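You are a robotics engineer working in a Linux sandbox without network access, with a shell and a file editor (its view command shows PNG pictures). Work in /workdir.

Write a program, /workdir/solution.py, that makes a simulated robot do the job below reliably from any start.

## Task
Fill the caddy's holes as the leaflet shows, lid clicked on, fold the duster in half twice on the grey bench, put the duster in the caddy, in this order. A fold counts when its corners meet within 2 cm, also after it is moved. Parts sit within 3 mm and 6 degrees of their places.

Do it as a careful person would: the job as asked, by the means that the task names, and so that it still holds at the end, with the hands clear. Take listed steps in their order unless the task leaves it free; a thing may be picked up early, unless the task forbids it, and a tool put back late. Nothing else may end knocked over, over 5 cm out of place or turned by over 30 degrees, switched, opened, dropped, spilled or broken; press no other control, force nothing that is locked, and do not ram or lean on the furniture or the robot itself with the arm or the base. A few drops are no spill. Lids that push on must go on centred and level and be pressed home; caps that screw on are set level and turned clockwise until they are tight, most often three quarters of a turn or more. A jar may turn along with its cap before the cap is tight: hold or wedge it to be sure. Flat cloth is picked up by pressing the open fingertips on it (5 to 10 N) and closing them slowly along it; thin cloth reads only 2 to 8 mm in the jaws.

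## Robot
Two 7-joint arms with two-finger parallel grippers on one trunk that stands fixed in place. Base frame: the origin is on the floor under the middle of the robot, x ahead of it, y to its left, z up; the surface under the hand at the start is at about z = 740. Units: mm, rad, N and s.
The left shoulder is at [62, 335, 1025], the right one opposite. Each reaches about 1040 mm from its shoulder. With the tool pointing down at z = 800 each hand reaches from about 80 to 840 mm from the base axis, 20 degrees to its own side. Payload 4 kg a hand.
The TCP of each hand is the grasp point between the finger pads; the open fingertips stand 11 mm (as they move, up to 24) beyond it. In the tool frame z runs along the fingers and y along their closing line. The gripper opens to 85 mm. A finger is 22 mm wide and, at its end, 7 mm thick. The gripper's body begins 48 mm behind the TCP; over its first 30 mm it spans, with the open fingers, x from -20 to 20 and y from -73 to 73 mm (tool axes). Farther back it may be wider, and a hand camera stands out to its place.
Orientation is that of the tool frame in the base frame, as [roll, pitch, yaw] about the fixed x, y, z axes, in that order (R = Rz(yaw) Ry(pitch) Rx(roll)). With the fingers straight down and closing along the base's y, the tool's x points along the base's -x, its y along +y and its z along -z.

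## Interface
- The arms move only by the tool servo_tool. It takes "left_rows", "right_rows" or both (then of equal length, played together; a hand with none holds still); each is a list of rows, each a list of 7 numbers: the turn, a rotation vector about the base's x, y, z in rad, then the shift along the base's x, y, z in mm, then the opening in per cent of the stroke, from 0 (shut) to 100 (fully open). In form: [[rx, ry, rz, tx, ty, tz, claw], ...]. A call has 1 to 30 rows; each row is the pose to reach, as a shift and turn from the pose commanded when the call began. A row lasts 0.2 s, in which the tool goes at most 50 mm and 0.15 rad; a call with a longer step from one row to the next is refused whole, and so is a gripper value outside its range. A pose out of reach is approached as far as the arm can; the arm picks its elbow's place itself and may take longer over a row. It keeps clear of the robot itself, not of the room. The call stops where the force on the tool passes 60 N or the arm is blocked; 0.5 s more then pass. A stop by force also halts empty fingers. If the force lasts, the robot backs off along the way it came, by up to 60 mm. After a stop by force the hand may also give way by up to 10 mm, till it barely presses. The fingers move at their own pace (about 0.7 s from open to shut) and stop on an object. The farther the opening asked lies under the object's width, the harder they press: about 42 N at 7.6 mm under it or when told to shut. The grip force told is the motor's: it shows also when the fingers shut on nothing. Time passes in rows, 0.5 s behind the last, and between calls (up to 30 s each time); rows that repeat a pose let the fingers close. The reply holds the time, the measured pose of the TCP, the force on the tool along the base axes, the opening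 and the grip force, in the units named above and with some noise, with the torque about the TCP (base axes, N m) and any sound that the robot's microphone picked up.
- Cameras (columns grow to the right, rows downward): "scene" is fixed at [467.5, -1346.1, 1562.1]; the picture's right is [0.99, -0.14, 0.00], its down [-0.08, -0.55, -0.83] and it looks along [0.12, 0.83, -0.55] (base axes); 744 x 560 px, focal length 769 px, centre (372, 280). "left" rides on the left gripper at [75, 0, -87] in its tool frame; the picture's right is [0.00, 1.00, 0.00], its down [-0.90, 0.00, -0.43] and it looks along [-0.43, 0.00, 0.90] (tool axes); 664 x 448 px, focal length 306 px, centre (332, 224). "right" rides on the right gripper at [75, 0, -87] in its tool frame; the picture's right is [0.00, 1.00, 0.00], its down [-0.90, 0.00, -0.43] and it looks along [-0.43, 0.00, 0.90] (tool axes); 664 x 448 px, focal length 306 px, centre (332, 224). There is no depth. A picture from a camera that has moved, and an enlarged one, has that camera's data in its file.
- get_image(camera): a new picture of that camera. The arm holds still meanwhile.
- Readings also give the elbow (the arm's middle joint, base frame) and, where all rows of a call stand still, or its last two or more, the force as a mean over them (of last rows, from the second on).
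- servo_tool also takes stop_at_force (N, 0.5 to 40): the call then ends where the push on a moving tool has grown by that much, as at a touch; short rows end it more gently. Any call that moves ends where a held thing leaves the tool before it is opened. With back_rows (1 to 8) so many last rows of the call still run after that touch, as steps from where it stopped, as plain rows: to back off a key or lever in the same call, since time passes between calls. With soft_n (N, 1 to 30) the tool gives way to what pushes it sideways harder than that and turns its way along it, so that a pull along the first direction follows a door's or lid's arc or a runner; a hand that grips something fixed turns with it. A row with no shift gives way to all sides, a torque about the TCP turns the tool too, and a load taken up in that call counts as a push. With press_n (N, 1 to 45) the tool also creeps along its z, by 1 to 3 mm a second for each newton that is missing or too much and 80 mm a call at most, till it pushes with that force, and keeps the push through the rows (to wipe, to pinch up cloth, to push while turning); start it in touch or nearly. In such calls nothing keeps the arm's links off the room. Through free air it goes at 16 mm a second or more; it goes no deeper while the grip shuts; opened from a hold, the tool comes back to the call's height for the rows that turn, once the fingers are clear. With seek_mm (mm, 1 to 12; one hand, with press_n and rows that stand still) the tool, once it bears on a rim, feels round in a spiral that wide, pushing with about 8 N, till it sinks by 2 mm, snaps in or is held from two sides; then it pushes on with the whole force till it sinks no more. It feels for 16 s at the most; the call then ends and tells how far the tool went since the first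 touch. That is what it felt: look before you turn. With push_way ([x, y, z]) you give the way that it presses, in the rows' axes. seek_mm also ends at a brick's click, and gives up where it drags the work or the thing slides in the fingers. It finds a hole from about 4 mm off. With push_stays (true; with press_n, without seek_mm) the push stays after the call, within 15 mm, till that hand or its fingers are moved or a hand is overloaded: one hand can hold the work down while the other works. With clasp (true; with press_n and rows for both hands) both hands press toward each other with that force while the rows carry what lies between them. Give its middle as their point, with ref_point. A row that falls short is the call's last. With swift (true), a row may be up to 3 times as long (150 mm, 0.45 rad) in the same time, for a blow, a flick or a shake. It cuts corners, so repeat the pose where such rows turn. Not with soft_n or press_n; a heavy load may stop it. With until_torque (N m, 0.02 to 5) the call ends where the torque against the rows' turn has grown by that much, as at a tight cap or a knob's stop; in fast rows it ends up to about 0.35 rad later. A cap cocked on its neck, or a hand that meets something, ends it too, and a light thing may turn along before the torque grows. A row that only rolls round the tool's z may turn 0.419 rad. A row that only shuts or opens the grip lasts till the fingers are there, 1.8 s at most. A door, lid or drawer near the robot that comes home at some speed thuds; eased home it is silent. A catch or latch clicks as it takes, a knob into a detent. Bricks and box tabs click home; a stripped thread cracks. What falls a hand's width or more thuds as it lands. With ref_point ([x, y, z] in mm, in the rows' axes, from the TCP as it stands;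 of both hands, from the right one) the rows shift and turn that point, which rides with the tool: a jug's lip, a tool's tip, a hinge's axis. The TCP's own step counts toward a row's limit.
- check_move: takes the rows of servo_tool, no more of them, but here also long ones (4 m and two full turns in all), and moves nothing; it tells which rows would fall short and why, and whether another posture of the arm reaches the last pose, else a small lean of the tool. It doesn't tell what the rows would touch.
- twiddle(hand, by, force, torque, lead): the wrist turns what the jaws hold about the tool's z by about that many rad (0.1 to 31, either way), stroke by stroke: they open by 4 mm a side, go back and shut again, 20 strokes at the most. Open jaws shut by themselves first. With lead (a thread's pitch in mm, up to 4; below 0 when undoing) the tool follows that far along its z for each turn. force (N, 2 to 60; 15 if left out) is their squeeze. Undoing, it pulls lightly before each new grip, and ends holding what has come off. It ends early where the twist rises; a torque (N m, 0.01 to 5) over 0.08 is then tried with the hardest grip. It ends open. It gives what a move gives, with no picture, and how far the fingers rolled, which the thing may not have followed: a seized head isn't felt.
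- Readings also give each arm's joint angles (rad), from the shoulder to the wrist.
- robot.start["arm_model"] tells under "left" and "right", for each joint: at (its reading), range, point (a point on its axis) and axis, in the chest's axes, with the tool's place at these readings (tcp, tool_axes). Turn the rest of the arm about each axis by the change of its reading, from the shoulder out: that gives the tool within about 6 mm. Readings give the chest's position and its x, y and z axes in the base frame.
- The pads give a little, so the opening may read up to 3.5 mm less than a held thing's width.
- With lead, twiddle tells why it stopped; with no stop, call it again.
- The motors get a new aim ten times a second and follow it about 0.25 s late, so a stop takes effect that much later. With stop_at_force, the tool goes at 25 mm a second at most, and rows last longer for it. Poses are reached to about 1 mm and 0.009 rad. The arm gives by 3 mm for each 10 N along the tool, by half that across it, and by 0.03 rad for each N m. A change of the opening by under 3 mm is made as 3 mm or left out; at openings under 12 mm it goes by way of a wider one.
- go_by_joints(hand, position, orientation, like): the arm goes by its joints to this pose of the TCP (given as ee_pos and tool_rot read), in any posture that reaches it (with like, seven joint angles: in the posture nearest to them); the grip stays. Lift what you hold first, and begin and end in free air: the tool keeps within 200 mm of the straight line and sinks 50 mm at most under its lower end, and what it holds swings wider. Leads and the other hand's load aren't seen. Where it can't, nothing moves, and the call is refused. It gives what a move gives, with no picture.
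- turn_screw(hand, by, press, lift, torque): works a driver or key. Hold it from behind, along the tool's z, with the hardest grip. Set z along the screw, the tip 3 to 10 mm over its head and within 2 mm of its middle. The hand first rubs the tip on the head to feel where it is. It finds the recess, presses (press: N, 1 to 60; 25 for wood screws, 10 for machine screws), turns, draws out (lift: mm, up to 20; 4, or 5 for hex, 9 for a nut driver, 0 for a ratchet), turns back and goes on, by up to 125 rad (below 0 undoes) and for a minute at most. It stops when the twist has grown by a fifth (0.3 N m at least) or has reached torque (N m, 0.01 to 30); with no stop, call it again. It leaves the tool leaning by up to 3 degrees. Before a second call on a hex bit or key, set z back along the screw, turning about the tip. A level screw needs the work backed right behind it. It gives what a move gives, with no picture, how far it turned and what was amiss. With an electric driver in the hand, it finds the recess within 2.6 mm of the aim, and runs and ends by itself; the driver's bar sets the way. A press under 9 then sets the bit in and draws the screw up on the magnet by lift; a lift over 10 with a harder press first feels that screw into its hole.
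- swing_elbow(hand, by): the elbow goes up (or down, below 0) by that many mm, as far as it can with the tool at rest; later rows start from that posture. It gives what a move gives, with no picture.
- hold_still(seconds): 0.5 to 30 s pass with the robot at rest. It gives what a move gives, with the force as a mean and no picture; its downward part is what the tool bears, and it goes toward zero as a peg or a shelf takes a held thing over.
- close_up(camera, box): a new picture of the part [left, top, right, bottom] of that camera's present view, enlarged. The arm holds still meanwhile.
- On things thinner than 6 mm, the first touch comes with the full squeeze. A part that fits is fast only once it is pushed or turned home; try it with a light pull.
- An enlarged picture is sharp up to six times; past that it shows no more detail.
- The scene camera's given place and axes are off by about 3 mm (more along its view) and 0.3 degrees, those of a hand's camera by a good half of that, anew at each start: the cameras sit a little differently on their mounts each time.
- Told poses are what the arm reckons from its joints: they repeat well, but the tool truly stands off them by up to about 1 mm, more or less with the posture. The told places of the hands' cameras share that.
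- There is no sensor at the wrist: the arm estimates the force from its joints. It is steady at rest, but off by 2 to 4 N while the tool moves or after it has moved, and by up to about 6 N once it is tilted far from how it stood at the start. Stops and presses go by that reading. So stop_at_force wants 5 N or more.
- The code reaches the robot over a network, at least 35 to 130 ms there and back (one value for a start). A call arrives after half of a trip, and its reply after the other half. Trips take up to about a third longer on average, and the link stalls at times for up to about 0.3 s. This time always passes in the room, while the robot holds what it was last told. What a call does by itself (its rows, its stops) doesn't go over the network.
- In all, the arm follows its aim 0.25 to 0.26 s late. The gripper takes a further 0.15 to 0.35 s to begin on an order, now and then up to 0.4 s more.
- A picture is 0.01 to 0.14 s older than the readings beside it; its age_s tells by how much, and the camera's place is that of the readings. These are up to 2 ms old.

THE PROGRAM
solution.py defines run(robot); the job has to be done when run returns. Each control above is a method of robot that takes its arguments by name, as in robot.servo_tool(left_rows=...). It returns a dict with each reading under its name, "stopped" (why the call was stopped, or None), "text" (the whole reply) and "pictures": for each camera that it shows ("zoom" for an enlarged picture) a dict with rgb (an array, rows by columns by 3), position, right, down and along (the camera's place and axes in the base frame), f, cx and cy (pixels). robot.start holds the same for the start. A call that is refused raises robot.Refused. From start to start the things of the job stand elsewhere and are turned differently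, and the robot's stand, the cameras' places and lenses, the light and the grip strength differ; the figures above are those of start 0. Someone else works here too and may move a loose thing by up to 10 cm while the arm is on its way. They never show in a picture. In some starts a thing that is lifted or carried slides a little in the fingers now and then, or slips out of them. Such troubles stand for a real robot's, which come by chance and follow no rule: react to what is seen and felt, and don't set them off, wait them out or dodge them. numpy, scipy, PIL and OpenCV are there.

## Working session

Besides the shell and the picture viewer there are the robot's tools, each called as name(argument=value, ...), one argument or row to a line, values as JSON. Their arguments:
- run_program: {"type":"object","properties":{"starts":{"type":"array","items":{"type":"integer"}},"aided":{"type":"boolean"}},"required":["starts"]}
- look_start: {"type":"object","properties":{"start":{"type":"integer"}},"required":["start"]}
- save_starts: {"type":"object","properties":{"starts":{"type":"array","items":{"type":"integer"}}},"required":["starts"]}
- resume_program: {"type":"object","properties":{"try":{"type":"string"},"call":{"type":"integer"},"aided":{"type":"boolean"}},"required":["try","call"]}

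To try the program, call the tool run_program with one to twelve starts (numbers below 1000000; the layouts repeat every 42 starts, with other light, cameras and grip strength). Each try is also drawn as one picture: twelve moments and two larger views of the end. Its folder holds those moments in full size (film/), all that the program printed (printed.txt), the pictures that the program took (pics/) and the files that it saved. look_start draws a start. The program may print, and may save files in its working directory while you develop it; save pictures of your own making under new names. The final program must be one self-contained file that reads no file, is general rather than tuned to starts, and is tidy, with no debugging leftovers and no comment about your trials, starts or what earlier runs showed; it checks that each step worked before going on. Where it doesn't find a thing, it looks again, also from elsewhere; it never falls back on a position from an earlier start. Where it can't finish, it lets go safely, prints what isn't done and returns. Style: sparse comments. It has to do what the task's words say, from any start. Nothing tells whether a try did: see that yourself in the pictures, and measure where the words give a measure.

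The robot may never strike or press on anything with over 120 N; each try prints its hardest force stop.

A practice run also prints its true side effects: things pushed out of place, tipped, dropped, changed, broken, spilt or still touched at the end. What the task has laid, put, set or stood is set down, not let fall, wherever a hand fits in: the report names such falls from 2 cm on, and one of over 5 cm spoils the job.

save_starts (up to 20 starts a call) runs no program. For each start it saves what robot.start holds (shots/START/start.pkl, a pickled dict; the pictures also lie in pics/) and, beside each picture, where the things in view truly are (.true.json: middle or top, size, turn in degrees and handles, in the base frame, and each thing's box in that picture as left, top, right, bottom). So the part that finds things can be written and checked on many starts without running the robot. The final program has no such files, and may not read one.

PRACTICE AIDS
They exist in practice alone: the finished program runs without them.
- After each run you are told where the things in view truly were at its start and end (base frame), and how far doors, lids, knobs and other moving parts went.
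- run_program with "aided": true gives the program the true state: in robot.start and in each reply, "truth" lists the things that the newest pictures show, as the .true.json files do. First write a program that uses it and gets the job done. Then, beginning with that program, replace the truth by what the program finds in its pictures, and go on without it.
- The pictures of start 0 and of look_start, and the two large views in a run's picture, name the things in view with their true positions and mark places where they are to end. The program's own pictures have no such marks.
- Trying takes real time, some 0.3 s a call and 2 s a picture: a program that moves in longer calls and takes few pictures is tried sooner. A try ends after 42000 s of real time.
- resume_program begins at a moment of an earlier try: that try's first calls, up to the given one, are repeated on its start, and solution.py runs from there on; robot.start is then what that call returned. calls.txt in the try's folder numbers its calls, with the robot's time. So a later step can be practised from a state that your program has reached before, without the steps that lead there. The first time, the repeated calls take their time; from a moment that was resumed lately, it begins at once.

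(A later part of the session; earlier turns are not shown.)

```bash
cd /workdir && cat src/d_parts.py
```

```text
PITCHES = (0.0, 0.2, -0.2, 0.4, -0.35, 0.6)
CAN_TOP = CADDY_FLOOR + 42
LID_SEAT = CADDY_FLOOR + 34.5
HOVER = 56.0


def grip_point(name, pose, axes):
    """Where the TCP is when it holds a part that rests in this pose."""
    width, height, depth = GRIPS[name]
    above_ground = width / 2 if is_lying(pose[1]) else height
    depth = min(depth, (above_ground - 1.5 - 9 * abs(axes[2, 0])) / -axes[2, 2])
    return pose[0] + height * pose[1][:, 2] - (fingertip(width) - depth) * axes[:, 2]


def headroom(name, axes):
    """How far a hand rises from its grip to be clear of a part."""
    return (GRIPS[name][0] / 2 if is_lying(axes) else SIZES[name][1] - GRIPS[name][1]) + 42


def heading_of(axes):
    return bearing(across(axes[:, 1]))


def cheapest(options):
    return min(options, key=lambda option: option[0])


class Filler:
    """Puts the parts into the caddy. A hold is a part's pose in the tool frame."""

    def __init__(self, place):
        self.place, self.rig = place, place.rig
        self.hand = self.part = self.hold = self.source = self.lost_at = None
        self.fell = self.upside_down = False
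        self.empty = []

    def seat(self, name):
        if name == "lid":
            return at(self.place.parts["can"][0], LID_SEAT), turn(self.place.caddy[2] * UP)
        return at(out_of(self.place.caddy, HOLES[name]), CADDY_FLOOR), turn(self.place.caddy[2] * UP)

    def stance(self, hand, name, pose, pitch, turns=None, seated=False):
        """The cost and the tool axes of the best way to hold a part in this pose, headed by one of turns from its yaw."""
        place = self.place
        outward, yaw = bearing(pose[0] - SHOULDER[hand]), row_of(name, *pose)[2]
        balls = hand_balls(GRIPS[name][0] + (10 if seated else 22))
        parked = placed(hand_balls(STROKE), *PARK[OTHER[hand]])
        options = [(math.inf, None)]
        for swing in turns or np.arange(0, 6.28, math.pi / (2 if name == "bar" else 12)):
            axes = tool_axes(yaw + swing, pitch)
            pos = grip_point(name, pose, axes)
            effort = max(strain(hand, pos, axes), strain(hand, at(pos, 890), axes))
            if effort >= 1:
                continue
            swept = np.concatenate([placed(balls, pos + z * UP, axes) for z in (0, 25, 60)])
            room = place.clearance(swept, (name, "can") if pose[0][2] > BLOCK_TOP + 12 else (name,), parked)
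            if room > 1.5:
                cost = 1.5 * effort ** 2 + 0.15 * abs(wrap(yaw + swing - outward)) + max(0, 12 - room) / 5
                options.append((cost + max(0, 10 - place.heap_distance(swept)) / 6 + 0.3 * seated * abs(math.sin(swing)), axes))
        return cheapest(options)

    def carry_plan(self, hand, name, source, goal, seated=False, turns=None, pitches=PITCHES, tip_by=0.0):
        """The cheapest (cost, hand, axes to pick with, axes to put down with) between two poses."""
        best = (math.inf, hand, None, None)
        for pitch in pitches:
            if 3 * abs(pitch) < best[0]:
                cost, pick = self.stance(hand, name, source, pitch, turns)
                if cost < math.inf:
                    more, put = self.stance(hand, name, goal, pitch + tip_by, None if tip_by else turns, seated)
                    best = cheapest([best, (cost + more + 3 * abs(pitch), hand, pick, put)])
        return best

    def free_spots(self, name):
        """Free places on the bench that both hands get at, the best first."""
        place = self.place
        spots = lattice(np.arange(320, 700, 20), np.arange(-260, 460, 20), [BENCH_Z])
        room = place.room_on_bench(spots) + 25
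        for other, (origin, _) in place.parts.items():
            if other != name:
                room = np.minimum(room, np.linalg.norm(spots[:, :2] - origin[:2], axis=1) - SIZES[other][0])
        if len(place.heap):
            room = np.minimum(room, np.linalg.norm(spots[:, None, :2] - place.heap, axis=2).min(1))
        far = np.max([np.linalg.norm(spots[:, :2] - SHOULDER[hand][:2], axis=1) for hand in HANDS], 0)
        cost = np.maximum(far - 600, 0) / 60 + np.maximum(130 - room, 0) / 30 + np.abs(spots[:, 1]) / 400
        return spots[room > 65][np.argsort(cost[room > 65])]

    def ways_onward(self, name):
        """Plans that take a standing part to its seat, or to where the other hand gets it."""
        source, seat = self.place.parts[name], self.seat(name)
        plans = [(*self.carry_plan(hand, name, source, seat, True), None) for hand in HANDS]
        if cheapest(plans)[0] > 4:
            for spot, hand in itertools.product(self.free_spots(name)[:12:6], HANDS):
                last = "left" if seat[0][1] > 0 else "right"
                goal = spot, turn(bearing(spot - SHOULDER[last]) * UP)
                cost, *first = self.carry_plan(hand, name, source, goal)
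                if cost < math.inf and norm(spot - source[0]) > 40:
                    plans.append((cost + 2 + self.carry_plan(last, name, goal, seat, True)[0], *first, goal))
        return plans

    def ways_up(self, name):
        """Plans that stand a lying part up, or lay it where that can be done."""
        source, plans = self.place.parts[name], []
        for spot, hand in itertools.product(self.free_spots(name)[:24:8], HANDS):
            outward = bearing(spot - SHOULDER[hand])
            upright = spot, turn(outward * UP)
            laid = pose_of(resting(name, self.place.ground, True), at(spot, outward + math.pi))
            for swing, pitches, tip_by in ((math.pi, (0.9, 1.05), -math.pi / 2), (0.0, (-0.55, -0.7), math.pi / 2)):
                plans.append((*self.carry_plan(hand, name, source, upright, False, [swing], pitches, tip_by), upright))
                cost, *rest = self.carry_plan(hand, name, source, laid, False, [swing])
                plans.append((cost + 8, *rest, laid))
        return plans

    def sight(self, hand, name):
        """Looks closely at a resting part and takes its exact place."""
        place = self.place
        origin, axes = place.parts[name]
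        lying, known = is_lying(axes), row_of(name, origin, axes)
        view = self.rig.peer(hand, origin + SIZES[name][1] * 0.6 * axes[:, 2], 55).without([], place.heap)
        poses = resting(name, place.ground, True) if lying else standing(origin[2])
        spin = 0.04 if lying else 0.07 * (name == "bar")
        rows = lattice(np.arange(-15, 16, 2.5), np.arange(-15, 16, 2.5), np.arange(-12, 13, 3) * spin if spin else [0])
        row, score = search(SHAPES[name], [view], poses, known + rows, (1, 1, spin), 1.5, 0.4, 2)
        note("sight", name, row, score, row - known)
        if score > 0.27:
            place.parts[name] = pose_of(poses, row)
        return score > 0.27

    def settle(self, hand, pos, axes):
        """Takes out what is left between the hand and a pose."""
        rig = self.rig
        if norm(rig.pos(hand) - pos) > 0.35 or Rotation.from_matrix(rig.axes(hand) @ axes.T).magnitude() > 0.006:
            rig.move(hand, pos, axes, speed=40)

    def pick(self, hand, name, axes):
        place, rig = self.place, self.rig
        width, planned = GRIPS[name][0], place.parts[name]
        above = grip_point(name, planned, axes) + headroom(name, planned[1]) * UP
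        place.travel(hand, above, axes, claw=min(width + 22, STROKE))
        if not self.sight(hand, name):
            raise Failed(f"the {name} is not where it was")
        pose = place.parts[name]
        axes = pose[1] @ planned[1].T @ axes
        pos = grip_point(name, pose, axes)
        rig.move(hand, at(pos, above[2] - 15), axes)
        rig.move(hand, pos, axes, speed=60, stop_at_force=12)
        if rig.pos(hand)[2] > pos[2] + 4:
            raise Failed(f"the fingers met something at the {name}")
        self.settle(hand, pos, axes)
        rig.jaws({hand: width - 10}, 4)
        note("grip", name, rig.width(hand), rig.state[hand + "_finger_force"], rig.pos(hand) - pos)
        self.check_grip(name)
        del place.parts[name]
        self.source = pose, axes
        self.hold = rig.axes(hand).T @ (pose[0] - rig.pos(hand)) * [1, 0, 1], axes.T @ pose[1]
        rig.shift(hand, 22 * UP, speed=80)

    def holds(self, name):
        return abs(self.rig.width(self.hand) - GRIPS[name][0] + 1) < 3.5 and self.rig.claw[self.hand] < GRIPS[name][0] - 5

    def check_grip(self, name):
        if not self.holds(name):
            raise Failed(f"the {name} is not in the jaws")

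    def held_pose(self, hand):
        return self.rig.pos(hand) + self.rig.axes(hand) @ self.hold[0], self.rig.axes(hand) @ self.hold[1]

    def carry(self, hand, name, origin, axes):
        """Brings the held part to a place, and sees how far it has slid along the fingers."""
        rig, shape = self.rig, SHAPES[name]
        self.check_grip(name)
        self.place.travel(hand, origin - axes @ self.hold[0], axes, load=part_balls(name, *self.hold))
        self.check_grip(name)
        origin, own = self.held_pose(hand)
        view = rig.peer(hand, origin + SIZES[name][1] * 0.6 * own[:, 2], 50)
        slides = np.arange(-20, 24, 0.25)
        judge = shape.score if name == "brush" else shape.edge_score
        scores = judge([view], origin + np.outer(slides, axes[:, 2]), np.tile(own, (len(slides), 1, 1)), 0.7)
        slid = slides[np.argmax(scores - 0.003 * np.abs(slides))]
        note("slide", name, slid, scores.max(), true_hold(self.rig, hand, name, origin, own))
        if abs(slid) > 2:
            self.hold = self.hold[0] + [0, 0, slid], self.hold[1]

    def sight_caddy(self, hand, name, held):
        """Takes the caddy's exact place from a close view of its holes."""
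        place = self.place
        view = self.rig.peer(hand, at(self.seat(name)[0], BLOCK_TOP), 95).without([held] + place.hulls())
        shape = block_shape(PARTS[PARTS.index(name):])
        hole = at(HOLES[name], 0)
        poses = standing(lambda rows: BENCH_Z + rows[:, 3], pivot=hole)
        start = np.array([*out_of(place.caddy, hole)[:2], place.caddy[2], 0])
        rows = start + lattice(np.arange(-12, 13, 3), np.arange(-12, 13, 3), (-0.04, 0, 0.04), [0])
        row, score = search(shape, [view], poses, rows, (1, 1, 0.01, 1), 2, 0.5, 2)
        note("block", name, (row - start) * [1, 1, 57.3, 1], score, shape.edge_score([view], *poses(row[None]), 0.5))
        if score < 0.2 or shape.edge_score([view], *poses(row[None]), 0.5)[0] < 0.48 or abs(row[3]) > 5:
            raise Failed("the caddy is not where it was")
        place.set_caddy(at(pose_of(poses, row)[0], row[2]))

    def sight_can(self, hand, held):
        origin, axes = self.seat("can")
        view = self.rig.peer(hand, at(origin, CAN_TOP), 55).without([held])
        rim = Shape([(25, 0), (25, 1)]).ring(25, 0, 60, 1).spot("cream", [(8, 0, -4), (0, 12, -4), (0, -12, -4)])
        rows = at(origin, 0) + lattice(np.arange(-12, 13, 2), np.arange(-12, 13, 2), [0])
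        row, score = search(rim, [view], standing(CAN_TOP), rows, (1, 1, 0), 1.2, 0.4, 1)
        note("rim", row[:2] - origin[:2], score)
        if score < 0.3:
            raise Failed("the open can is not where it was")
        self.place.parts["can"] = at(row, origin[2]), axes

    def hover_offset(self, name, axes):
        """From its target to where a held part leaves the camera a free view of it."""
        radius, height = SIZES[name]
        ahead, eye = at(way(heading_of(axes)), 0), axes @ (CAMERA_AT - self.hold[0])
        hidden = max(radius + (radius - eye @ ahead) * (HOVER + z) / (eye[2] - z) for z in (0, height))
        return HOVER * UP - (hidden + radius + 8) * ahead

    def insert(self, hand, name, axes):
        place, rig = self.place, self.rig
        planned = place.caddy[2]
        mouth = CAN_TOP if name == "lid" else BLOCK_TOP
        self.carry(hand, name, at(self.seat(name)[0], mouth) + self.hover_offset(name, axes), axes)
        held = part_hull(name, *self.held_pose(hand), 3)
        if name == "lid":
            self.sight_can(hand, held)
        else:
            self.sight_caddy(hand, name, held)
        axes, seat = turn((place.caddy[2] - planned) * UP) @ axes, self.seat(name)
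        home = seat[0] - axes @ self.hold[0]
        entry = home + (mouth - seat[0][2]) * UP
        rig.follow({hand: [(at(home, rig.pos(hand)[2]), axes), (entry + 4 * UP, axes)]}, speed=90)
        self.check_grip(name)
        self.settle(hand, entry + 4 * UP, axes)
        rig.sounds = ""
        rig.move(hand, entry - 6 * UP, axes, speed=15)
        on_rim = rig.pos(hand)[2] > entry[2] - 2.7
        note("entry", name, rig.pos(hand) - entry, rig.force(hand))
        self.check_grip(name)
        if on_rim:
            rig.shift(hand, 3 * UP)
            self.feel_round(hand)
        elif name != "lid":
            rig.shift(hand, (home[2] - rig.pos(hand)[2]) * UP, speed=20)
        note("home", name, rig.pos(hand) - home, rig.force(hand))
        if rig.pos(hand)[2] > home[2] + 8:
            raise Failed(f"the {name} did not go into its hole")
        self.let_go(hand, name, seat)
        if name == "lid":
            self.press_lid(hand, axes)

    def feel_round(self, hand):
        self.rig.jaws({hand: self.rig.claw[hand]}, 2, press_n=8, seek_mm=4, push_way=[0, 0, -1])

    def press_lid(self, hand, axes):
        """Presses the middle of the lid with the fingertips, harder and harder till it clicks."""
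        rig = self.rig
        clear = rig.pos(hand)
        corner = [-7 * np.sign(round(axes[2, 0], 1)), 0, fingertip(12)]
        touch = self.place.parts["lid"][0] + 12.5 * UP - axes @ corner
        rig.jaws({hand: 12}, 2)
        rig.move(hand, touch + 8 * UP, axes, speed=70)
        rig.move(hand, touch + 2 * UP, axes, speed=12)
        for force in (8, 15, 22, 30, 38, 45):
            if force == 15 and rig.pos(hand)[2] > touch[2] + 3.5:
                self.feel_round(hand)
            if force <= 15 or "snap" not in rig.sounds:
                rig.jaws({hand: 12}, 2, press_n=force, push_way=[0, 0, -1])
                note("press", force, rig.pos(hand) - touch, rig.force(hand), rig.sounds)
        rig.shift(hand, 15 * UP, speed=40)
        rig.move(hand, clear, axes, claw=70)
        if "snap" not in rig.sounds:
            self.upside_down = self.fell
            raise Failed("the lid did not click on")

    def let_go(self, hand, name, pose):
        self.rig.jaws({hand: GRIPS[name][0] + 10}, 3)
        self.place.parts[name] = pose
        self.rig.shift(hand, headroom(name, pose[1]) * UP, speed=90)

    def set_down(self, hand, name, pose, axes):
        self.carry(hand, name, pose[0] + 24 * UP, axes)
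        self.rig.move(hand, pose[0] - axes @ self.hold[0] - 0.5 * UP, axes, speed=25)
        self.let_go(hand, name, (pose[0], axes @ self.hold[1]))

    def turn_over(self, giver, name, spot):
        """Passes the held part to the other hand, which takes it by its other end and stands it on the spot."""
        place, rig, taker = self.place, self.rig, OTHER[giver]
        width, height, depth = GRIPS[name]
        pitch = math.asin(self.source[1][2, 0]) + math.pi / 2
        self.carry(giver, name, at((min(spot[0], 520), 0), 930), tool_axes(-SIDE[giver] * math.pi / 2, pitch))
        axes = leaning(0.0, [0, SIDE[giver] * math.pi / 2])
        foot = fingertip(width) - depth + height
        pos = self.held_pose(giver)[0] - (foot - SIZES[name][1]) * axes[:, 2]
        place.travel(taker, pos - 90 * axes[:, 2], axes, claw=width + 20)
        rig.move(taker, pos, axes, speed=60)
        rig.jaws({taker: width - 10}, 4)
        if abs(rig.width(taker) - width) > 4:
            rig.jaws({taker: STROKE})
            rig.shift(taker, -90 * axes[:, 2])
            raise Failed(f"the {name} could not be passed from hand to hand")
        rig.jaws({giver: width + 20}, 3)
        rig.shift(giver, -90 * rig.axes(giver)[:, 2])
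        self.hand, self.hold = taker, (foot * UP, tool_axes(0.0).T)
        self.source, self.upside_down = ((spot, np.eye(3)), tool_axes(0.0)), False
        place.park(giver)
        self.set_down(taker, name, *self.source)

    def ways_aside(self, name):
        """Plans that stand a part on a free spot."""
        goals = [(spot, np.eye(3)) for spot in self.free_spots(None)[:12:6]]
        return [(*self.carry_plan(hand, name, self.place.parts[name], goal), goal) for goal in goals for hand in HANDS]

    def advance(self, name):
        """Carries a part one stage on its way, or a neighbour out of the way; tells whether the part is in its place."""
        parts = self.place.parts
        plans = [(*plan, name) for plan in (self.ways_up if is_lying(parts[name][1]) else self.ways_onward)(name)]
        for other in PARTS[PARTS.index(name) + 1:]:
            blocked = all(plan[0] == math.inf for plan in plans)
            if blocked and other in parts and not is_lying(parts[other][1]) and norm(parts[other][0] - parts[name][0]) < 110:
                plans += [(*plan, other) for plan in self.ways_aside(other)]
        cost, hand, pick, put, goal, name = cheapest(plans + [(math.inf, None, None, None, None, name)])
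        note("plan", name, np.array([p[0] for p in plans]), hand, goal is None)
        if cost == math.inf:
            raise Failed(f"no hand can take the {name} to its place")
        self.hand, self.part = hand, name
        self.place.park(OTHER[hand])
        self.pick(hand, name, pick)
        if self.upside_down:
            self.turn_over(hand, name, self.free_spots(name)[0])
        elif goal is not None:
            self.set_down(hand, name, goal, put)
        else:
            self.insert(hand, name, put)
            return True
        return False

    def recover(self, name):
        """Frees the hand after a trouble, and forgets where the part is unless it is in sight."""
        place, rig, hand = self.place, self.rig, self.hand
        if name not in place.parts:
            self.lost_at = rig.pos(hand)
        rig.shift(hand, max(0.0, 850 - rig.pos(hand)[2]) * UP, speed=60)
        if self.holds(name) and name not in place.parts:
            with contextlib.suppress(Failed):
                self.set_down(hand, name, *self.source)
        self.fell |= name not in place.parts
        if name in place.parts and not self.sight(hand, name):
            self.forget(name)
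        place.seek_caddy()

    def forget(self, name):
        spot = row_of(name, *self.place.parts.pop(name))[:2]
        self.empty.append(spot)
        self.lost_at = spot if self.lost_at is None else self.lost_at

    def fit(self, name):
        self.lost_at, self.empty, self.fell, self.upside_down = None, [], False, False
        for _ in range(10):
            self.hand = None
            if name not in self.place.parts:
                self.place.seek_part(name, self.lost_at, self.empty)
            try:
                if self.advance(name):
                    return
            except Failed as trouble:
                print(f"{trouble}; trying again")
                note("TROUBLE", trouble)
                if self.hand is None:
                    self.forget(name)
                else:
                    self.recover(self.part)
        raise Failed(f"the {name} could not be put in its place")
```

```bash
cd /workdir && cat src/e_outline.py src/f_cloth.py
```

```text
CLOTH = 312.0
HALF = CLOTH / 2
CLOTH_Z = BENCH_Z + 1.5
Tip = collections.namedtuple("Tip", "point outward angle doubt index")


class Outline:
    """The duster's outline on the bench: anticlockwise points 2 mm apart round what all views show as yellow."""

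    def __init__(self, views, middle, z=CLOTH_Z, least=3000):
        steps = np.arange(-380, 380.0)
        places = at(middle, z) + np.dstack([*np.meshgrid(steps, steps), np.zeros((len(steps),) * 2)])
        pixels = [view.project(places).astype(np.float32) for view in views]
        seen = np.array([cv2.remap(view.open, p, None, cv2.INTER_LINEAR) > 0.99 for view, p in zip(views, pixels)])
        self.masks = [view.yellow().astype(np.float32) for view in views]
        yellow = np.array([cv2.remap(mask, p, None, cv2.INTER_LINEAR) for mask, p in zip(self.masks, pixels)])
        cover = cv2.GaussianBlur(np.where(seen, yellow, 1).min(0) * seen.any(0), (0, 0), 1.5) > 0.5
        contours = cv2.findContours(cover.astype(np.uint8), cv2.RETR_EXTERNAL, cv2.CHAIN_APPROX_NONE)[0]
        if not contours or max(map(cv2.contourArea, contours)) < least:
            raise Failed("the duster is not in sight")
        columns, rows = max(contours, key=cv2.contourArea)[::-1, 0].T
        self.views = views
        self.whole = ndimage.minimum_filter(seen.any(0), 9, mode="constant")[rows, columns].all()
        rough = ndimage.gaussian_filter1d(places[rows, columns, :2], 1.5, axis=0, mode="wrap")
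        run = np.r_[0, np.cumsum(np.linalg.norm(np.diff(rough, axis=0), axis=1))]
        self.points = np.stack([np.interp(np.arange(0, run[-1], 2), run, axis) for axis in rough.T], 1)
        moments = cv2.moments(self.points.astype(np.float32))
        self.area = moments["m00"]
        self.middle = np.array([moments["m10"], moments["m01"]]) / self.area

    def arm(self, index, first, last):
        """A point, the direction and the roughness of the stretch from first to last millimetre after a point."""
        some = self.points.take(index + np.arange(first // 2, last // 2, np.sign(last - first)), 0, mode="wrap")
        _, spread, directions = np.linalg.svd(some - some.mean(0), full_matrices=False)
        return some.mean(0), directions[0] * np.sign(directions[0] @ (some[-1] - some[0])), spread[1] / math.sqrt(len(some))

    def tip(self, index):
        """A point of the outline, with the doubt that it is a flat corner: about 1 for a sure one, 3 for an even chance."""
        point, angles = self.points[index], []
        for reach in (100, 44):
            (_, back, rough), (_, ahead, rougher) = self.arm(index, -4, -reach), self.arm(index, 4, reach)
            angles.append(((bearing(back) - bearing(ahead)) % (2 * math.pi), max(rough, rougher)))
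        (wide, roughness), (angle, _) = angles
        outward = bearing(-back - ahead)
        near = self.points.take(index + np.arange(-30, 31), 0, mode="wrap")
        fringe = near[:, None] - across(np.gradient(near, axis=0).T).T[:, None] * np.arange(0.5, 8, 0.5)[:, None]
        fringe = np.dstack([fringe, np.full(fringe.shape[:2], CLOTH_Z)])
        spill = sum(sample(mask, view.project(fringe)).sum(1).mean() for mask, view in zip(self.masks, self.views))
        fan = [at(point - r * way(outward + a * angle), CLOTH_Z) for r in range(14, 60, 4) for a in np.linspace(-0.35, 0.35, 7)]
        shading = np.mean([sample(cv2.GaussianBlur(view.tones[..., 2], (0, 0), 1.2), view.project(fan)).std() for view in self.views])
        doubt = 0.8 * abs(wide - math.pi / 2) + 0.3 * abs(angle - math.pi / 2) + 0.2 * roughness + 0.25 * spill + 9 * min(shading, 0.2)
        return Tip(point, outward, angle, doubt, index)

    def tips(self):
        before, after = (np.roll(self.points, k, 0) - self.points for k in (9, -9))
        angles = (np.arctan2(*before.T[::-1]) - np.arctan2(*after.T[::-1])) % (2 * math.pi)
        return [self.tip(i) for i in np.flatnonzero((angles < 2.5) & (angles == ndimage.minimum_filter1d(angles, 21, mode="wrap")))]

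    def corner(self, near, within):
        """The point that stands out most round a corner of about this place and direction."""
        close = np.linalg.norm(self.points - near[:2], axis=1) < within + 25
        point = self.points[np.argmax(np.where(close, self.points @ way(near[2]), -math.inf))]
        if norm(point - near[:2]) > within:
            raise Failed("the duster's corner is not where it should be")
        return point

    def box(self, yaw):
        """The frame, turned nearly by yaw, and the size of the tightest rectangle."""
        yaw += wrap(math.radians(cv2.minAreaRect(self.points.astype(np.float32))[2]) - yaw, math.pi / 2)
        local = np.array(into(np.array([0, 0, yaw]), self.points))
        note("box", np.ptp(local, axis=1), self.area / np.ptp(local, axis=1).prod())
        return at(out_of(np.array([0, 0, yaw]), (local.min(1) + local.max(1)) / 2), yaw), np.ptp(local, axis=1)
PRESS = {"press_n": 10, "push_way": [0, 0, -1]}
LIGHT_PRESS = {**PRESS, "press_n": 5}
RNG = __import__('random').Random()


def tip_pose(tip, axes, width=2.0):
    """The pose of a hand whose fingertips are at a point."""
    return tip - fingertip(width) * axes[:, 2] + (8 * abs(axes[2, 0]) + (width / 2 + 6) * abs(axes[2, 1])) * UP, axes


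def gap(balls, others):
    return float((np.linalg.norm(balls[:, None, :3] - others[:, :3], axis=2) - others[:, 3] - balls[:, 3:]).min())


def posed_arm(hand, pos, axes, width, joints=None):
    joints = plain_posture(hand, pos, axes) if joints is None else joints
    return np.r_[placed(hand_balls(width), pos, axes), forearm_balls(hand, joints)]


def moved(spot, start, goal):
    """Where a spot (x, y, yaw) gets to as it rides with a frame from start to goal."""
    return at(out_of(goal, into(start, spot)), spot[2] + goal[2] - start[2])


def ahead(frame, by):
    return frame + at(by * way(frame[2]), 0)


def corners_of(edge, length):
    """The corners at the right and at the left end of an edge."""
    return [at(out_of(edge, (0, side * length / 2)), edge[2] + side * math.pi / 4) for side in (-1, 1)]


def corner_spot(tip, edge):
    """Where to pinch a corner so that the ridge runs along the held edge."""
    side = math.copysign(math.pi / 4, wrap(tip.outward - edge))
    return at(tip.point - 39 * way(tip.outward - side) - 22 * way(tip.outward + side), tip.outward + side)


def carrying(hand, spot, height, tilt=0.0):
    """The cost and the pose of the easy way nearest to a tilt to have the fingertips over a spot (x, y, heading)."""
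    outward = unit(spot[:2] - SHOULDER[hand][:2])
    poses = [(abs(lean), tip_pose(at(spot, BENCH_Z + height), leaning(spot[2], tilt + lean * outward))) for lean in np.arange(-4, 12) / 10]
    return cheapest([(lean + 2 * strain(hand, *pose) ** 6, pose) for lean, pose in poses])


def splay(spots, hand, more):
    """The lean that keeps a hand off the other one."""
    inward = spots.get(OTHER[hand], spots[hand])[:2] - spots[hand][:2]
    return unit(inward) * max(0.0, 240 - norm(inward)) / 420 + more * unit(unit(inward) - [0, SIDE[hand]])


class Hands:
    """Pinches cloth up, carries it and lets it go. A spot is x, y and the heading of a hand."""

    def __init__(self, place):
        self.place, self.rig = place, place.rig
        self.opening = 60.0

    def tip(self, hand):
        return self.rig.pos(hand) + fingertip(self.rig.width(hand)) * self.rig.axes(hand)[:, 2]

    def fault(self, routes, width):
        """By how much the arms would miss their room or their reach on these routes."""
        rig, tracks = self.rig, {hand: [] for hand in routes}
        for legs in zip(*(rig.legs(hand, goals) for hand, goals in routes.items())):
            count = max(2 + int(length / 35 + angle / 0.25) for _, length, angle in legs)
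            for hand, (pose, _, _) in zip(routes, legs):
                tracks[hand] += map(pose, np.linspace(0, 1, count)[1:])
        arms, worst = {hand: itertools.repeat(self.place.arm_balls(hand)) for hand in HANDS}, 0.0
        for hand, poses in tracks.items():
            postures = rehearse(hand, rig.joints(hand), poses)
            arms[hand] = [posed_arm(hand, *pose, width, joints) for pose, joints in zip(poses, postures)]
            worst = max(worst, 2 - self.place.clearance(np.concatenate(arms[hand])), 60 * (max(map(joint_strain, postures)) - 1.3))
            worst > 0 and note("FAULT", hand, self.place.clearance(np.concatenate(arms[hand])), max(postures, key=joint_strain), int(np.argmax(list(map(joint_strain, postures)))), len(postures))
        min(map(gap, arms["left"], arms["right"])) < 12 and note("FAULT gap", min(map(gap, arms["left"], arms["right"])), np.argmin(list(map(gap, arms["left"], arms["right"]))), len(poses))
        return max(worst, 12 - min(map(gap, arms["left"], arms["right"])))

    def approaches(self, poses):
        """Routes for both hands to their poses: straight, or with one hand coming in last from its own side."""
        yield {hand: [pose] for hand, pose in poses.items()}
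        for share, late in itertools.product((0.3, 0.7), HANDS):
            pos, axes = poses[late]
            aside = pos + share * (PARK[late][0] - pos)
            swing = wrap(bearing(aside - SHOULDER[late]) - bearing(pos - SHOULDER[late]))
            yield {late: [(aside, turn(swing * UP) @ axes), poses[late]], OTHER[late]: [poses[OTHER[late]]] * 2}

    def go(self, poses, claw):
        """Brings both empty hands to their poses."""
        rig = self.rig
        for allowed in (0, 6):
            for hand in HANDS:
                self.place.straighten(hand, 25 - 3 * allowed)
            routes = next((one for one in self.approaches(poses) if self.fault(one, claw) <= allowed), None)
            if routes:
                rig.follow(routes, dict.fromkeys(HANDS, claw))
                if all(rig.is_at(hand, *poses[hand]) for hand in HANDS):
                    return
            self.withdraw()
        raise Failed("the hands did not reach their places")

    def withdraw(self):
        """Takes the hands away from each other and parks them."""
        for hand in sorted(HANDS, key=lambda hand: self.fault({hand: [PARK[hand]]}, STROKE)):
            route = {hand: [(0.6 * self.rig.pos(hand) + 0.4 * PARK[hand][0], None)]}
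            if self.fault(route, self.rig.width(hand)) <= 8:
                self.rig.follow(route)
            self.place.park(hand)

    def stances(self, hand, spot, heading):
        """The ways to set a hand's fingertips on a spot, as (cost, axes, balls)."""
        found = []
        for pitch in (0, 0.1, -0.1, 0.2, -0.2, 0.4, -0.4, 0.6, -0.6, 0.8):
            pos, axes = tip_pose(at(spot, BENCH_Z), leaning(heading, pitch * way(spot[2])), self.opening)
            effort = max(strain(hand, pos, axes), strain(hand, pos + 70 * UP, axes))
            if effort < 1:
                balls = posed_arm(hand, pos, axes, self.opening)
                room = self.place.clearance(balls)
                balls[-4:, 3] += (15, 28, 35, 35)  # the elbow may sag
                if room > 4:
                    found.append((1.5 * effort ** 2 + max(2 * pitch, -5 * pitch) + max(0, 15 - room) / 6, axes, balls))
        return found

    def plan(self, spots, ends):
        """The cost and the (spot, axes) of the best pinches at these spots, or half a turn from them, that can be taken to the ends."""
        choices = []
        for hand, spot in spots.items():
            choices.append([])
            for swing in ([0, 0, 0], [0, 0, math.pi]):
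                roll = wrap(spot[2] + swing[2] - bearing(spot[:2] - SHOULDER[hand][:2]))
                last = roll + ends[hand][2] - spot[2] - wrap(bearing(ends[hand] - SHOULDER[hand]) - bearing(spot - SHOULDER[hand]))
                stances = self.stances(hand, spot, spot[2] + swing[2]) if abs(last) < 2.3 else []
                later = carrying(hand, ends[hand] + swing, 0)[0] if stances else math.inf
                if later < 2.5:
                    choices[-1] += [(cost + later + 0.2 * (abs(roll) + abs(last)), spot + swing, *rest) for cost, *rest in stances]
        for chosen in sorted(itertools.product(*choices), key=lambda some: sum(option[0] for option in some)):
            if len(chosen) == 1 or gap(chosen[0][3], chosen[1][3]) > 18:
                return sum(option[0] for option in chosen), {hand: option[1:3] for hand, option in zip(spots, chosen)}
        return math.inf, None

    def over(self, plan, height):
        return {hand: tip_pose(at(spot, BENCH_Z + height), axes, self.opening) for hand, (spot, axes) in plan.items()}

    def stroke(self, shifts, opening, rows, **options):
        """Moves the fingertips evenly along the bench while the jaws go to an opening."""
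        rig = self.rig
        rig.play({hand: [(rig.pos(hand) + t * at(shift, 0), rig.axes(hand), rig.claw[hand] + t * (opening - rig.claw[hand]))
                         for t in np.minimum(np.arange(1, rows + 2) / rows, 1)] for hand, shift in shifts.items()}, **options)

    def lift(self, hands, by=70, speed=120):
        self.rig.follow({hand: [(self.rig.pos(hand) + by * UP, None)] for hand in hands}, speed=speed)

    def pinch(self, plan, shifts):
        """Presses the open fingertips on their spots, shuts them along the bench and lifts what they have gathered."""
        rig = self.rig
        for height, speed in ((7, 80), (1, 14)):
            rig.follow({hand: [pose] for hand, pose in self.over(plan, height).items()}, speed=speed)
        rig.jaws(dict.fromkeys(plan, self.opening), 1, **PRESS)
        self.stroke(shifts, 0, 11, **PRESS)
        for _ in range(2):
            stuck = {hand: rig.width(hand) for hand in plan if rig.width(hand) > 20}
            if stuck:
                rig.claw.update(stuck)
                rig.jaws(dict.fromkeys(stuck, 0), 7, **PRESS)
        before = [rig.width(h) for h in plan]
        self.lift(plan, 40, 60)
        note("pinched", before, [rig.width(h) for h in plan], [round(float(rig.axes(h)[2, 0]), 1) for h in plan])
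        self.check_hold(plan)
        if max(map(rig.width, plan)) > 12:
            raise Failed("the jaws jammed on the duster")

    def check_hold(self, hands):
        if min(map(self.rig.width, hands)) < 0.5:
            raise Failed("the duster is not in the jaws")

    def sweep(self, stops, speed=130, tilt=0.0, **options):
        """Carries the cloth through stops, each a height and the spots of the holding hands."""
        for more in (0, 0.15, 0.3, 0.5):
            routes = {hand: [carrying(hand, spots[hand], height, tilt + splay(spots, hand, more))[1] for height, spots in stops]
                      for hand in stops[0][1]}
            if self.fault(routes, 2) <= 10 * more:
                break
        else:
            raise Failed("the arms have no room to carry the duster")
        self.rig.follow(routes, speed=speed, **options)
        self.check_hold(routes)
        if not options and not all(self.rig.is_at(hand, *poses[-1], 12) for hand, poses in routes.items()):
            raise Failed("the hands did not reach their places")

    def release(self, hands, direction, depth, rise=4):
        """Lets a held edge slide off the leading fingers and wipes it down with the others."""
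        steps = (0, 0), (0, 0), (0, 1), (3, 4), (depth + 15, rise), (depth + 20, 80)
        routes = {hand: [(self.rig.pos(hand) + at(forward * direction, up), None) for forward, up in steps] for hand in hands}
        self.rig.follow(routes, dict.fromkeys(hands, 26), 40)

    def span(self):
        return norm(self.tip("left") - self.tip("right"))

    def let_go(self, middle):
        """Sets down whatever the hands hold of the duster round a place."""
        rig = self.rig
        shut = [hand for hand in HANDS if rig.claw[hand] < 5]
        full = [hand for hand in shut if rig.width(hand) > 0.5]
        held = np.mean([self.tip(hand) for hand in full], 0) if full else at(middle, BENCH_Z)
        if held[2] > BENCH_Z + 60:
            for share, height in ((1, 25), (0.6, 60), (0.3, 60), (1, 200)):
                spots = {hand: at(self.tip(hand)[:2] + share * (middle - held[:2]), split_axes(rig.axes(hand))[0]) for hand in shut}
                routes = {hand: [carrying(hand, spots[hand], h)[1] for h in (held[2] - BENCH_Z, height)] for hand in shut}
                if self.fault(routes, 50) <= 8:
                    rig.follow(routes, speed=120)
                    break
        if shut:
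            rig.jaws(dict.fromkeys(shut, 50), 3)
        rig.follow({hand: [(at(rig.pos(hand), max(rig.pos(hand)[2], 870)), None)] for hand in HANDS})
```

```bash
cd /workdir && cat src/g_brink.py
```

```text
INSET = 14.0
OVERHANG = 16.0
DEPTH = 16.0
FORWARD = np.array([1.0, 0.0])
Lane = collections.namedtuple("Lane", "cost y width tilt upright")


def rolled(axes, angle):
    """A tool orientation with its fingertips swung away from the robot."""
    return turn([0, -angle, 0]) @ axes


class Brink:
    """Work at the bench's front edge, where a finger gets under all layers of the cloth that stands out over it.

    A step is the forward shift and the height of the nearer fingertip from a hand's point, and the hand's tilt.
    """

    def __init__(self, hands):
        self.hands, self.place, self.rig = hands, hands.place, hands.rig
        bench = self.place.bench
        self.x = bench[0] - BENCH_HALF[0] + bench[1] * bench[2]
        self.upright, self.points, self.insets = {}, {}, {}
        self.wide, self.narrow = (cheapest(self.lanes(width)) for width in (CLOTH, HALF))
        self.lane = self.narrow

    def sight_rim(self, views):
        """Takes the edge's exact place from the light rim along it."""
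        xs, found = self.place.bench[0] - BENCH_HALF[0] + np.arange(-14, 20, 0.25), []
        for view in views:
            pixels = view.project(lattice(xs, np.arange(-200, 260, 10), [BENCH_Z]).reshape(len(xs), -1, 3))
            tones = sample(view.tones, pixels)[:, (sample(view.open, pixels) > 0.9).all(0)]
            if tones.shape[1] > 15:
                light = np.median(tones[..., 0] + tones[..., 2], 1)
                ridge = light[12:-12] - np.maximum(light[:-24], light[24:])
                found += [xs[12 + ridge.argmax()] - 3.5] * bool(ridge.max() > 0.08)
        if len(found) == len(views):
            self.x = np.mean(found)

    def pose(self, hand, step, width=2.0):
        forward, height, tilt = step
        axes = rolled(self.upright[hand], tilt)
        tip = at(self.points[hand] + forward * FORWARD, BENCH_Z + height)
        return tip + width / 2 * rolled(np.eye(3), tilt)[:, 0] - fingertip(width) * axes[:, 2], axes

    def effort(self, hand, point, upright, step):
        """The cost of a step for a hand that stands so at this point, and the balls that it fills."""
        self.points, self.upright = {hand: np.array(point)}, {hand: upright}
        pose = self.pose(hand, step)
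        worst, balls = strain(hand, *pose), placed(hand_balls(70), *pose)
        return 50 * worst if worst > 1.1 else worst ** 4 + max(0, 15 - self.place.clearance(balls)) / 4, balls

    def lanes(self, width):
        """The places along the edge where both hands can take cloth of this width; cameras face inward where they fit."""
        for y, tilt in itertools.product(np.arange(-160, 241, 20), (0.5, 0.45, 0.4, 0.35)):
            room = self.place.room_on_bench(lattice(np.linspace(40, CLOTH - 10, 7), np.linspace(-width, width, 5) / 2) + [self.x, y]).min()
            cost = 12 * (0.5 - tilt) + abs(y) / 300 + (max(0, (35 if width == HALF else 15) - room) / 18) ** 2
            options = {hand: [] for hand in HANDS}
            for hand, wrist in itertools.product(HANDS, np.arange(-176, 600, 12)) if cost < 6 else ():
                tip = y + (width / 2 - INSET) * SIDE[hand]
                if abs(tip - wrist * SIDE[hand]) < 200:
                    slant = math.asin((tip - wrist * SIDE[hand]) / (WRIST_TO_TCP + fingertip(2)))
                    upright = leaning(SIDE[hand] * math.copysign(math.pi / 2, 200 - width), (0, slant))
                    effort, balls = self.effort(hand, (self.x, tip), upright, (-7, 5, tilt))
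                    options[hand] += [(effort + abs(slant) + 5 * slant ** 2, upright, balls)] * bool(effort < 4)
            for left, right in sorted(itertools.product(*options.values()), key=lambda pair: pair[0][0] + pair[1][0]):
                if gap(left[2], right[2]) > (14 if width == CLOTH else -5):
                    yield Lane(cost + left[0] + right[0], y, width, tilt, {"left": left[1], "right": right[1]})
                    break

    def splayed(self, span):
        """The upright stances in which the hands keep off each other with their fingertips so far apart."""
        return {hand: turn([-SIDE[hand] * max(0, 126 - span) / 500, 0, 0]) @ axes for hand, axes in self.lane.upright.items()}

    def pair_up(self, span=None):
        span = span or self.lane.width - 2 * INSET
        self.upright = self.splayed(span)
        self.points = {hand: np.array([self.x, self.lane.y + span / 2 * SIDE[hand]]) for hand in HANDS}

    def go(self, *steps, width=0.0, speed=70):
        routes = {hand: [self.pose(hand, step, max(width, 2)) for step in steps] for hand in self.points}
        self.rig.follow(routes, dict.fromkeys(routes, width), speed)
        if not all(self.rig.is_at(hand, *poses[-1], 12) for hand, poses in routes.items()):
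            raise Failed("the hands did not reach their places")

    def easy(self, forward, height, tilt):
        """The step with the tilt nearest to this one that the arms reach with ease."""
        def cost(step):
            return abs(step[2] - tilt) + 2 * max(strain(hand, *self.pose(hand, step)) for hand in self.points) ** 6
        return min(((forward, height, other) for other in np.arange(-0.6, 0.61, 0.05)), key=cost)

    def face_to_face(self):
        """Brings the hands over the wide lane with their elbows out."""
        self.lane = self.wide
        self.pair_up()
        step = self.easy(40, 110, 0.2)
        self.hands.go({hand: (self.pose(hand, step)[0], tool_axes(-SIDE[hand])) for hand in HANDS}, 4)
        self.go(step, width=4, speed=185)
        for hand in HANDS:
            self.rig.unwind(hand, *self.pose(hand, step), plain_posture(hand, *self.pose(hand, step), 0.45))

    @contextlib.contextmanager
    def side_by_side(self):
        """Has the hands over the narrow lane with their wrists bent backward, which lets them tilt both ways there."""
        rig, self.lane = self.rig, self.narrow
        apart = {hand: (at((430, 230 * SIDE[hand]), 960), leaning(SIDE[hand] * math.pi / 2, 0.15 * FORWARD)) for hand in HANDS}
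        self.hands.go({hand: (pos, tool_axes(0.0)) for hand, (pos, _) in apart.items()}, 4)
        try:
            for hand, pose in apart.items():
                rig.unwind(hand, *pose, backhand_posture(hand, *pose, np.interp(self.x, (265, 365), (0.8, 0.55))))
            self.pair_up()
            self.go(self.easy(40, 110, 0.2), width=4, speed=185)
            yield
        finally:
            if rig.claw["left"] == 0:
                with contextlib.suppress(Failed):
                    self.pair_up()
                    self.go(self.easy(60, 120, 0.2), self.easy(200, 30, 0))
                rig.jaws(dict.fromkeys(HANDS, 40), 3)
            rig.follow({hand: [(at(rig.pos(hand), max(rig.pos(hand)[2], 860)), None), pose] for hand, pose in apart.items()})
            for hand, (pos, _) in apart.items():
                rig.unwind(hand, pos, tool_axes(0.0))

    def draw(self, corners, inset, overhang, stretch=0.0):
        """Slides the cloth with the shut fingertips until these corners of it stand out over the edge."""
        rig, line = self.rig, corners["left"] - corners["right"]
        start = np.array([*np.mean(list(corners.values()), 0), wrap(bearing(line) - math.pi / 2), norm(line)])
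        goal = np.array([self.x - overhang, self.lane.y, 0, np.clip(self.lane.width - 4, norm(line), norm(line) + stretch)])

        def poses(frame, height):
            spin, reach = turn(frame[2] * UP), frame[3] / 2 - 16
            return {hand: tip_pose(at(out_of(frame, (inset, reach * SIDE[hand])), BENCH_Z + height), spin @ rolled(axes, 0.15))
                    for hand, axes in self.splayed(2 * reach).items()}
        rig.follow({hand: [(at(rig.pos(hand), max(rig.pos(hand)[2], pos[2])), None), (pos, axes)]
                    for hand, (pos, axes) in poses(start, 45).items()}, dict.fromkeys(HANDS, 4))
        for height, speed in ((12, 80), (4, 14)):
            rig.follow({hand: [pose] for hand, pose in poses(start, height).items()}, speed=speed)
        rig.jaws(dict.fromkeys(HANDS, 4), **LIGHT_PRESS)
        sunk = {hand: rig.pos(hand)[2] - pos[2] for hand, (pos, _) in poses(start, 4).items()}
        rows = [poses(start + t * (goal - start), 4) for t in [*eased(3 + int(norm((goal - start) * [1, 1, 250, 1]) / 9)), 1]]
        rig.play({hand: [(row[hand][0] + sunk[hand] * UP, row[hand][1], 4) for row in rows] for hand in HANDS}, **LIGHT_PRESS)
        self.hands.lift(HANDS, 40)

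    def crease(self, edge):
        """Presses a folded edge flat."""
        self.pair_up()
        for aside in (-16, 5, 26):
            self.points = {hand: out_of(edge, (-10, -aside - 61 * SIDE[hand])) for hand in HANDS}
            self.go((0, 40, 0.1), width=4, speed=185)
            self.go(*[(0, height, 0.1) for height in (8, 0, 0, 40)], width=4, speed=80)

    def sight(self, hand, point, z, radius=70):
        return Outline([self.rig.peer(hand, at(point, z), radius)], point[:2], z, 300)

    def scoop(self, depth, path, tilt):
        """Raises the overhanging edge at the hands' points with the nearer fingers and shuts the others on it.

        The path gives the heights and the forward shifts of the place on the pads, so deep in the jaws, that meets the edge.
        """
        droop, rise = -path[0][0], path[0][-1]
        width = min(STROKE, (depth + droop + 4) / math.sin(tilt))
        forward, low = depth * math.sin(tilt), -depth * math.cos(tilt)
        self.go((forward - 22, 25, tilt), (forward - 14, low - droop / 2, tilt), (forward - 2, low - droop, tilt), width=width)
        rows = [((forward + np.interp(h, *path), low + h, tilt), width, width) for h in np.linspace(-droop, rise, 12)]
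        (forward, height, _), count = rows[-1][0], int(width / 3.3)
        for row in range(count + 3):
            asked, now = np.interp((row + 1, row - 0.5), (0, count), (width, 0))
            rows.append(((forward + max(0, 5 - now / 2), height + max(0, 3 - now / 4), tilt), max(now, 2), asked))
        for some in (rows[:12], rows[12:]):
            self.rig.play({hand: [(*self.pose(hand, step, now), asked) for step, now, asked in some] for hand in self.points})
        if max(map(self.rig.width, self.points)) > 8:
            self.rig.jaws(dict.fromkeys(self.points, 0), 4)
        note("scooped", list(map(self.rig.width, self.points)))
        if not all(0.5 < self.rig.width(hand) < 8 for hand in self.points):
            self.go((forward + 6, height, tilt), width=30)
            self.go((-14, height - 10, tilt), (-20, height + 30, tilt), width=width)
            raise Failed("the duster's edge did not come into the jaws")

    def overhang(self, outline, y):
        """The outermost point of the cloth in the way of a finger at y."""
        return np.array([outline.points[np.abs(outline.points[:, 1] - y) < 9, 0].min(initial=self.x + 30), y])

    def end_corners(self, x):
        return dict(zip(HANDS, corners_of(np.array([x, self.lane.y, math.pi]), self.lane.width - 4)))

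    def draw_back(self, inset, overhang=OVERHANG):
        """Slides overhanging cloth back onto the bench, pressing so far in from its edge."""
        self.draw({hand: corner[:2] for hand, corner in self.end_corners(self.x - overhang).items()}, inset, -35)

    def take_edge(self, corners, length, fold_side=None):
        """Draws two corners of the cloth out over the edge and takes them by their faces, keeping off the bulge of a fold."""
        self.insets = {hand: 40.0 if hand == fold_side else INSET + 2 for hand in HANDS}
        try:
            for _ in range(2):
                self.draw(corners, 50, OVERHANG, 30)
                cnote(self, "drawn")
                self.pair_up()
                self.go((-35, 25, self.lane.tilt), width=70, speed=120)
                for hand, corner in self.end_corners(self.x - OVERHANG).items():
                    outline = self.sight(hand, corner, CLOTH_Z)
                    corners[hand] = outline.corner(corner, 40)
                    self.points[hand] = self.overhang(outline, corners[hand][1] - self.insets[hand] * SIDE[hand])
                note("near", self.x, *self.points.values())
                if all(x < self.x - 9 for x, _ in self.points.values()):
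                    break
            else:
                raise Failed("the duster does not stand out over the edge")
            self.points = {hand: np.array([min(x, self.x - 11), y]) for hand, (x, y) in self.points.items()}
            span = self.points["left"][1] - self.points["right"][1]
            self.upright = self.splayed(span)
            self.scoop(DEPTH, ((-14, 0, 14, 18), (-2, 0, 1, 4)), self.lane.tilt)
        except Failed:
            self.draw_back(length - 60)
            raise
        self.pair_up(span)
        self.go((-5, 80, 0.3), (-20, 180, 0.05), (30, 155, 0), speed=90)
        self.hands.check_hold(HANDS)
        cnote(self, "high")

    def lay_on(self, length, leader):
        """Lays the held end of a strip on its other end, the leading hand's corner most exactly."""
        span, far = self.points["left"][1] - self.points["right"][1], np.array([self.x + length - 140, self.lane.y, 0])
        corners = {hand: self.sight(hand, corner, CLOTH_Z, 90).corner(corner, 55) for hand, corner in zip(HANDS[::-1], corners_of(far, HALF))}
        note("far", *corners.values())
        side = corners[leader][1] - self.insets[leader] * SIDE[leader]
        self.points = {hand: np.array([corners[hand][0] - DEPTH - 13, side + (hand != leader) * span * SIDE[hand]]) for hand in HANDS}
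        tilt = self.easy(25, 40, -0.6)[2]
        self.go(self.easy(-65, 110, -0.3), (-20, 55, tilt), (0, 20, tilt))
        dev_held(self.hands)
        self.hands.release(HANDS, FORWARD, DEPTH)

    def take_spine(self, hand, slant, depth):
        """Takes the overhanging fold of the packet by its middle and lifts it until it hangs."""
        self.upright = {hand: leaning(-SIDE[hand] * math.pi / 2, (0, slant))}
        self.points = {hand: np.array([self.x - OVERHANG, self.narrow.y])}
        high = self.pose(hand, (30, 150, 0.5), STROKE)
        self.place.park(OTHER[hand])
        self.rig.unwind(hand, *high, plain_posture(hand, *high, 0.3))
        self.go((-15, 35, 0.5), width=STROKE, speed=120)
        self.points[hand] = self.overhang(self.sight(hand, self.points[hand] + 20 * FORWARD, CLOTH_Z + 1, 90), self.narrow.y)
        if abs(self.points[hand][0] - self.x + 30) > 14:
            raise Failed("the duster does not stand out over the edge")
        self.scoop(depth, ((-10, 15, 34, 52), (-2, 3, 10, 20)), 0.5)
        self.points[hand][0] = self.x
        self.go((25, 80, 0.3), self.easy(80, 150, 0.1), self.easy(100, 225, 0), speed=90)
        self.hands.check_hold([hand])
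```

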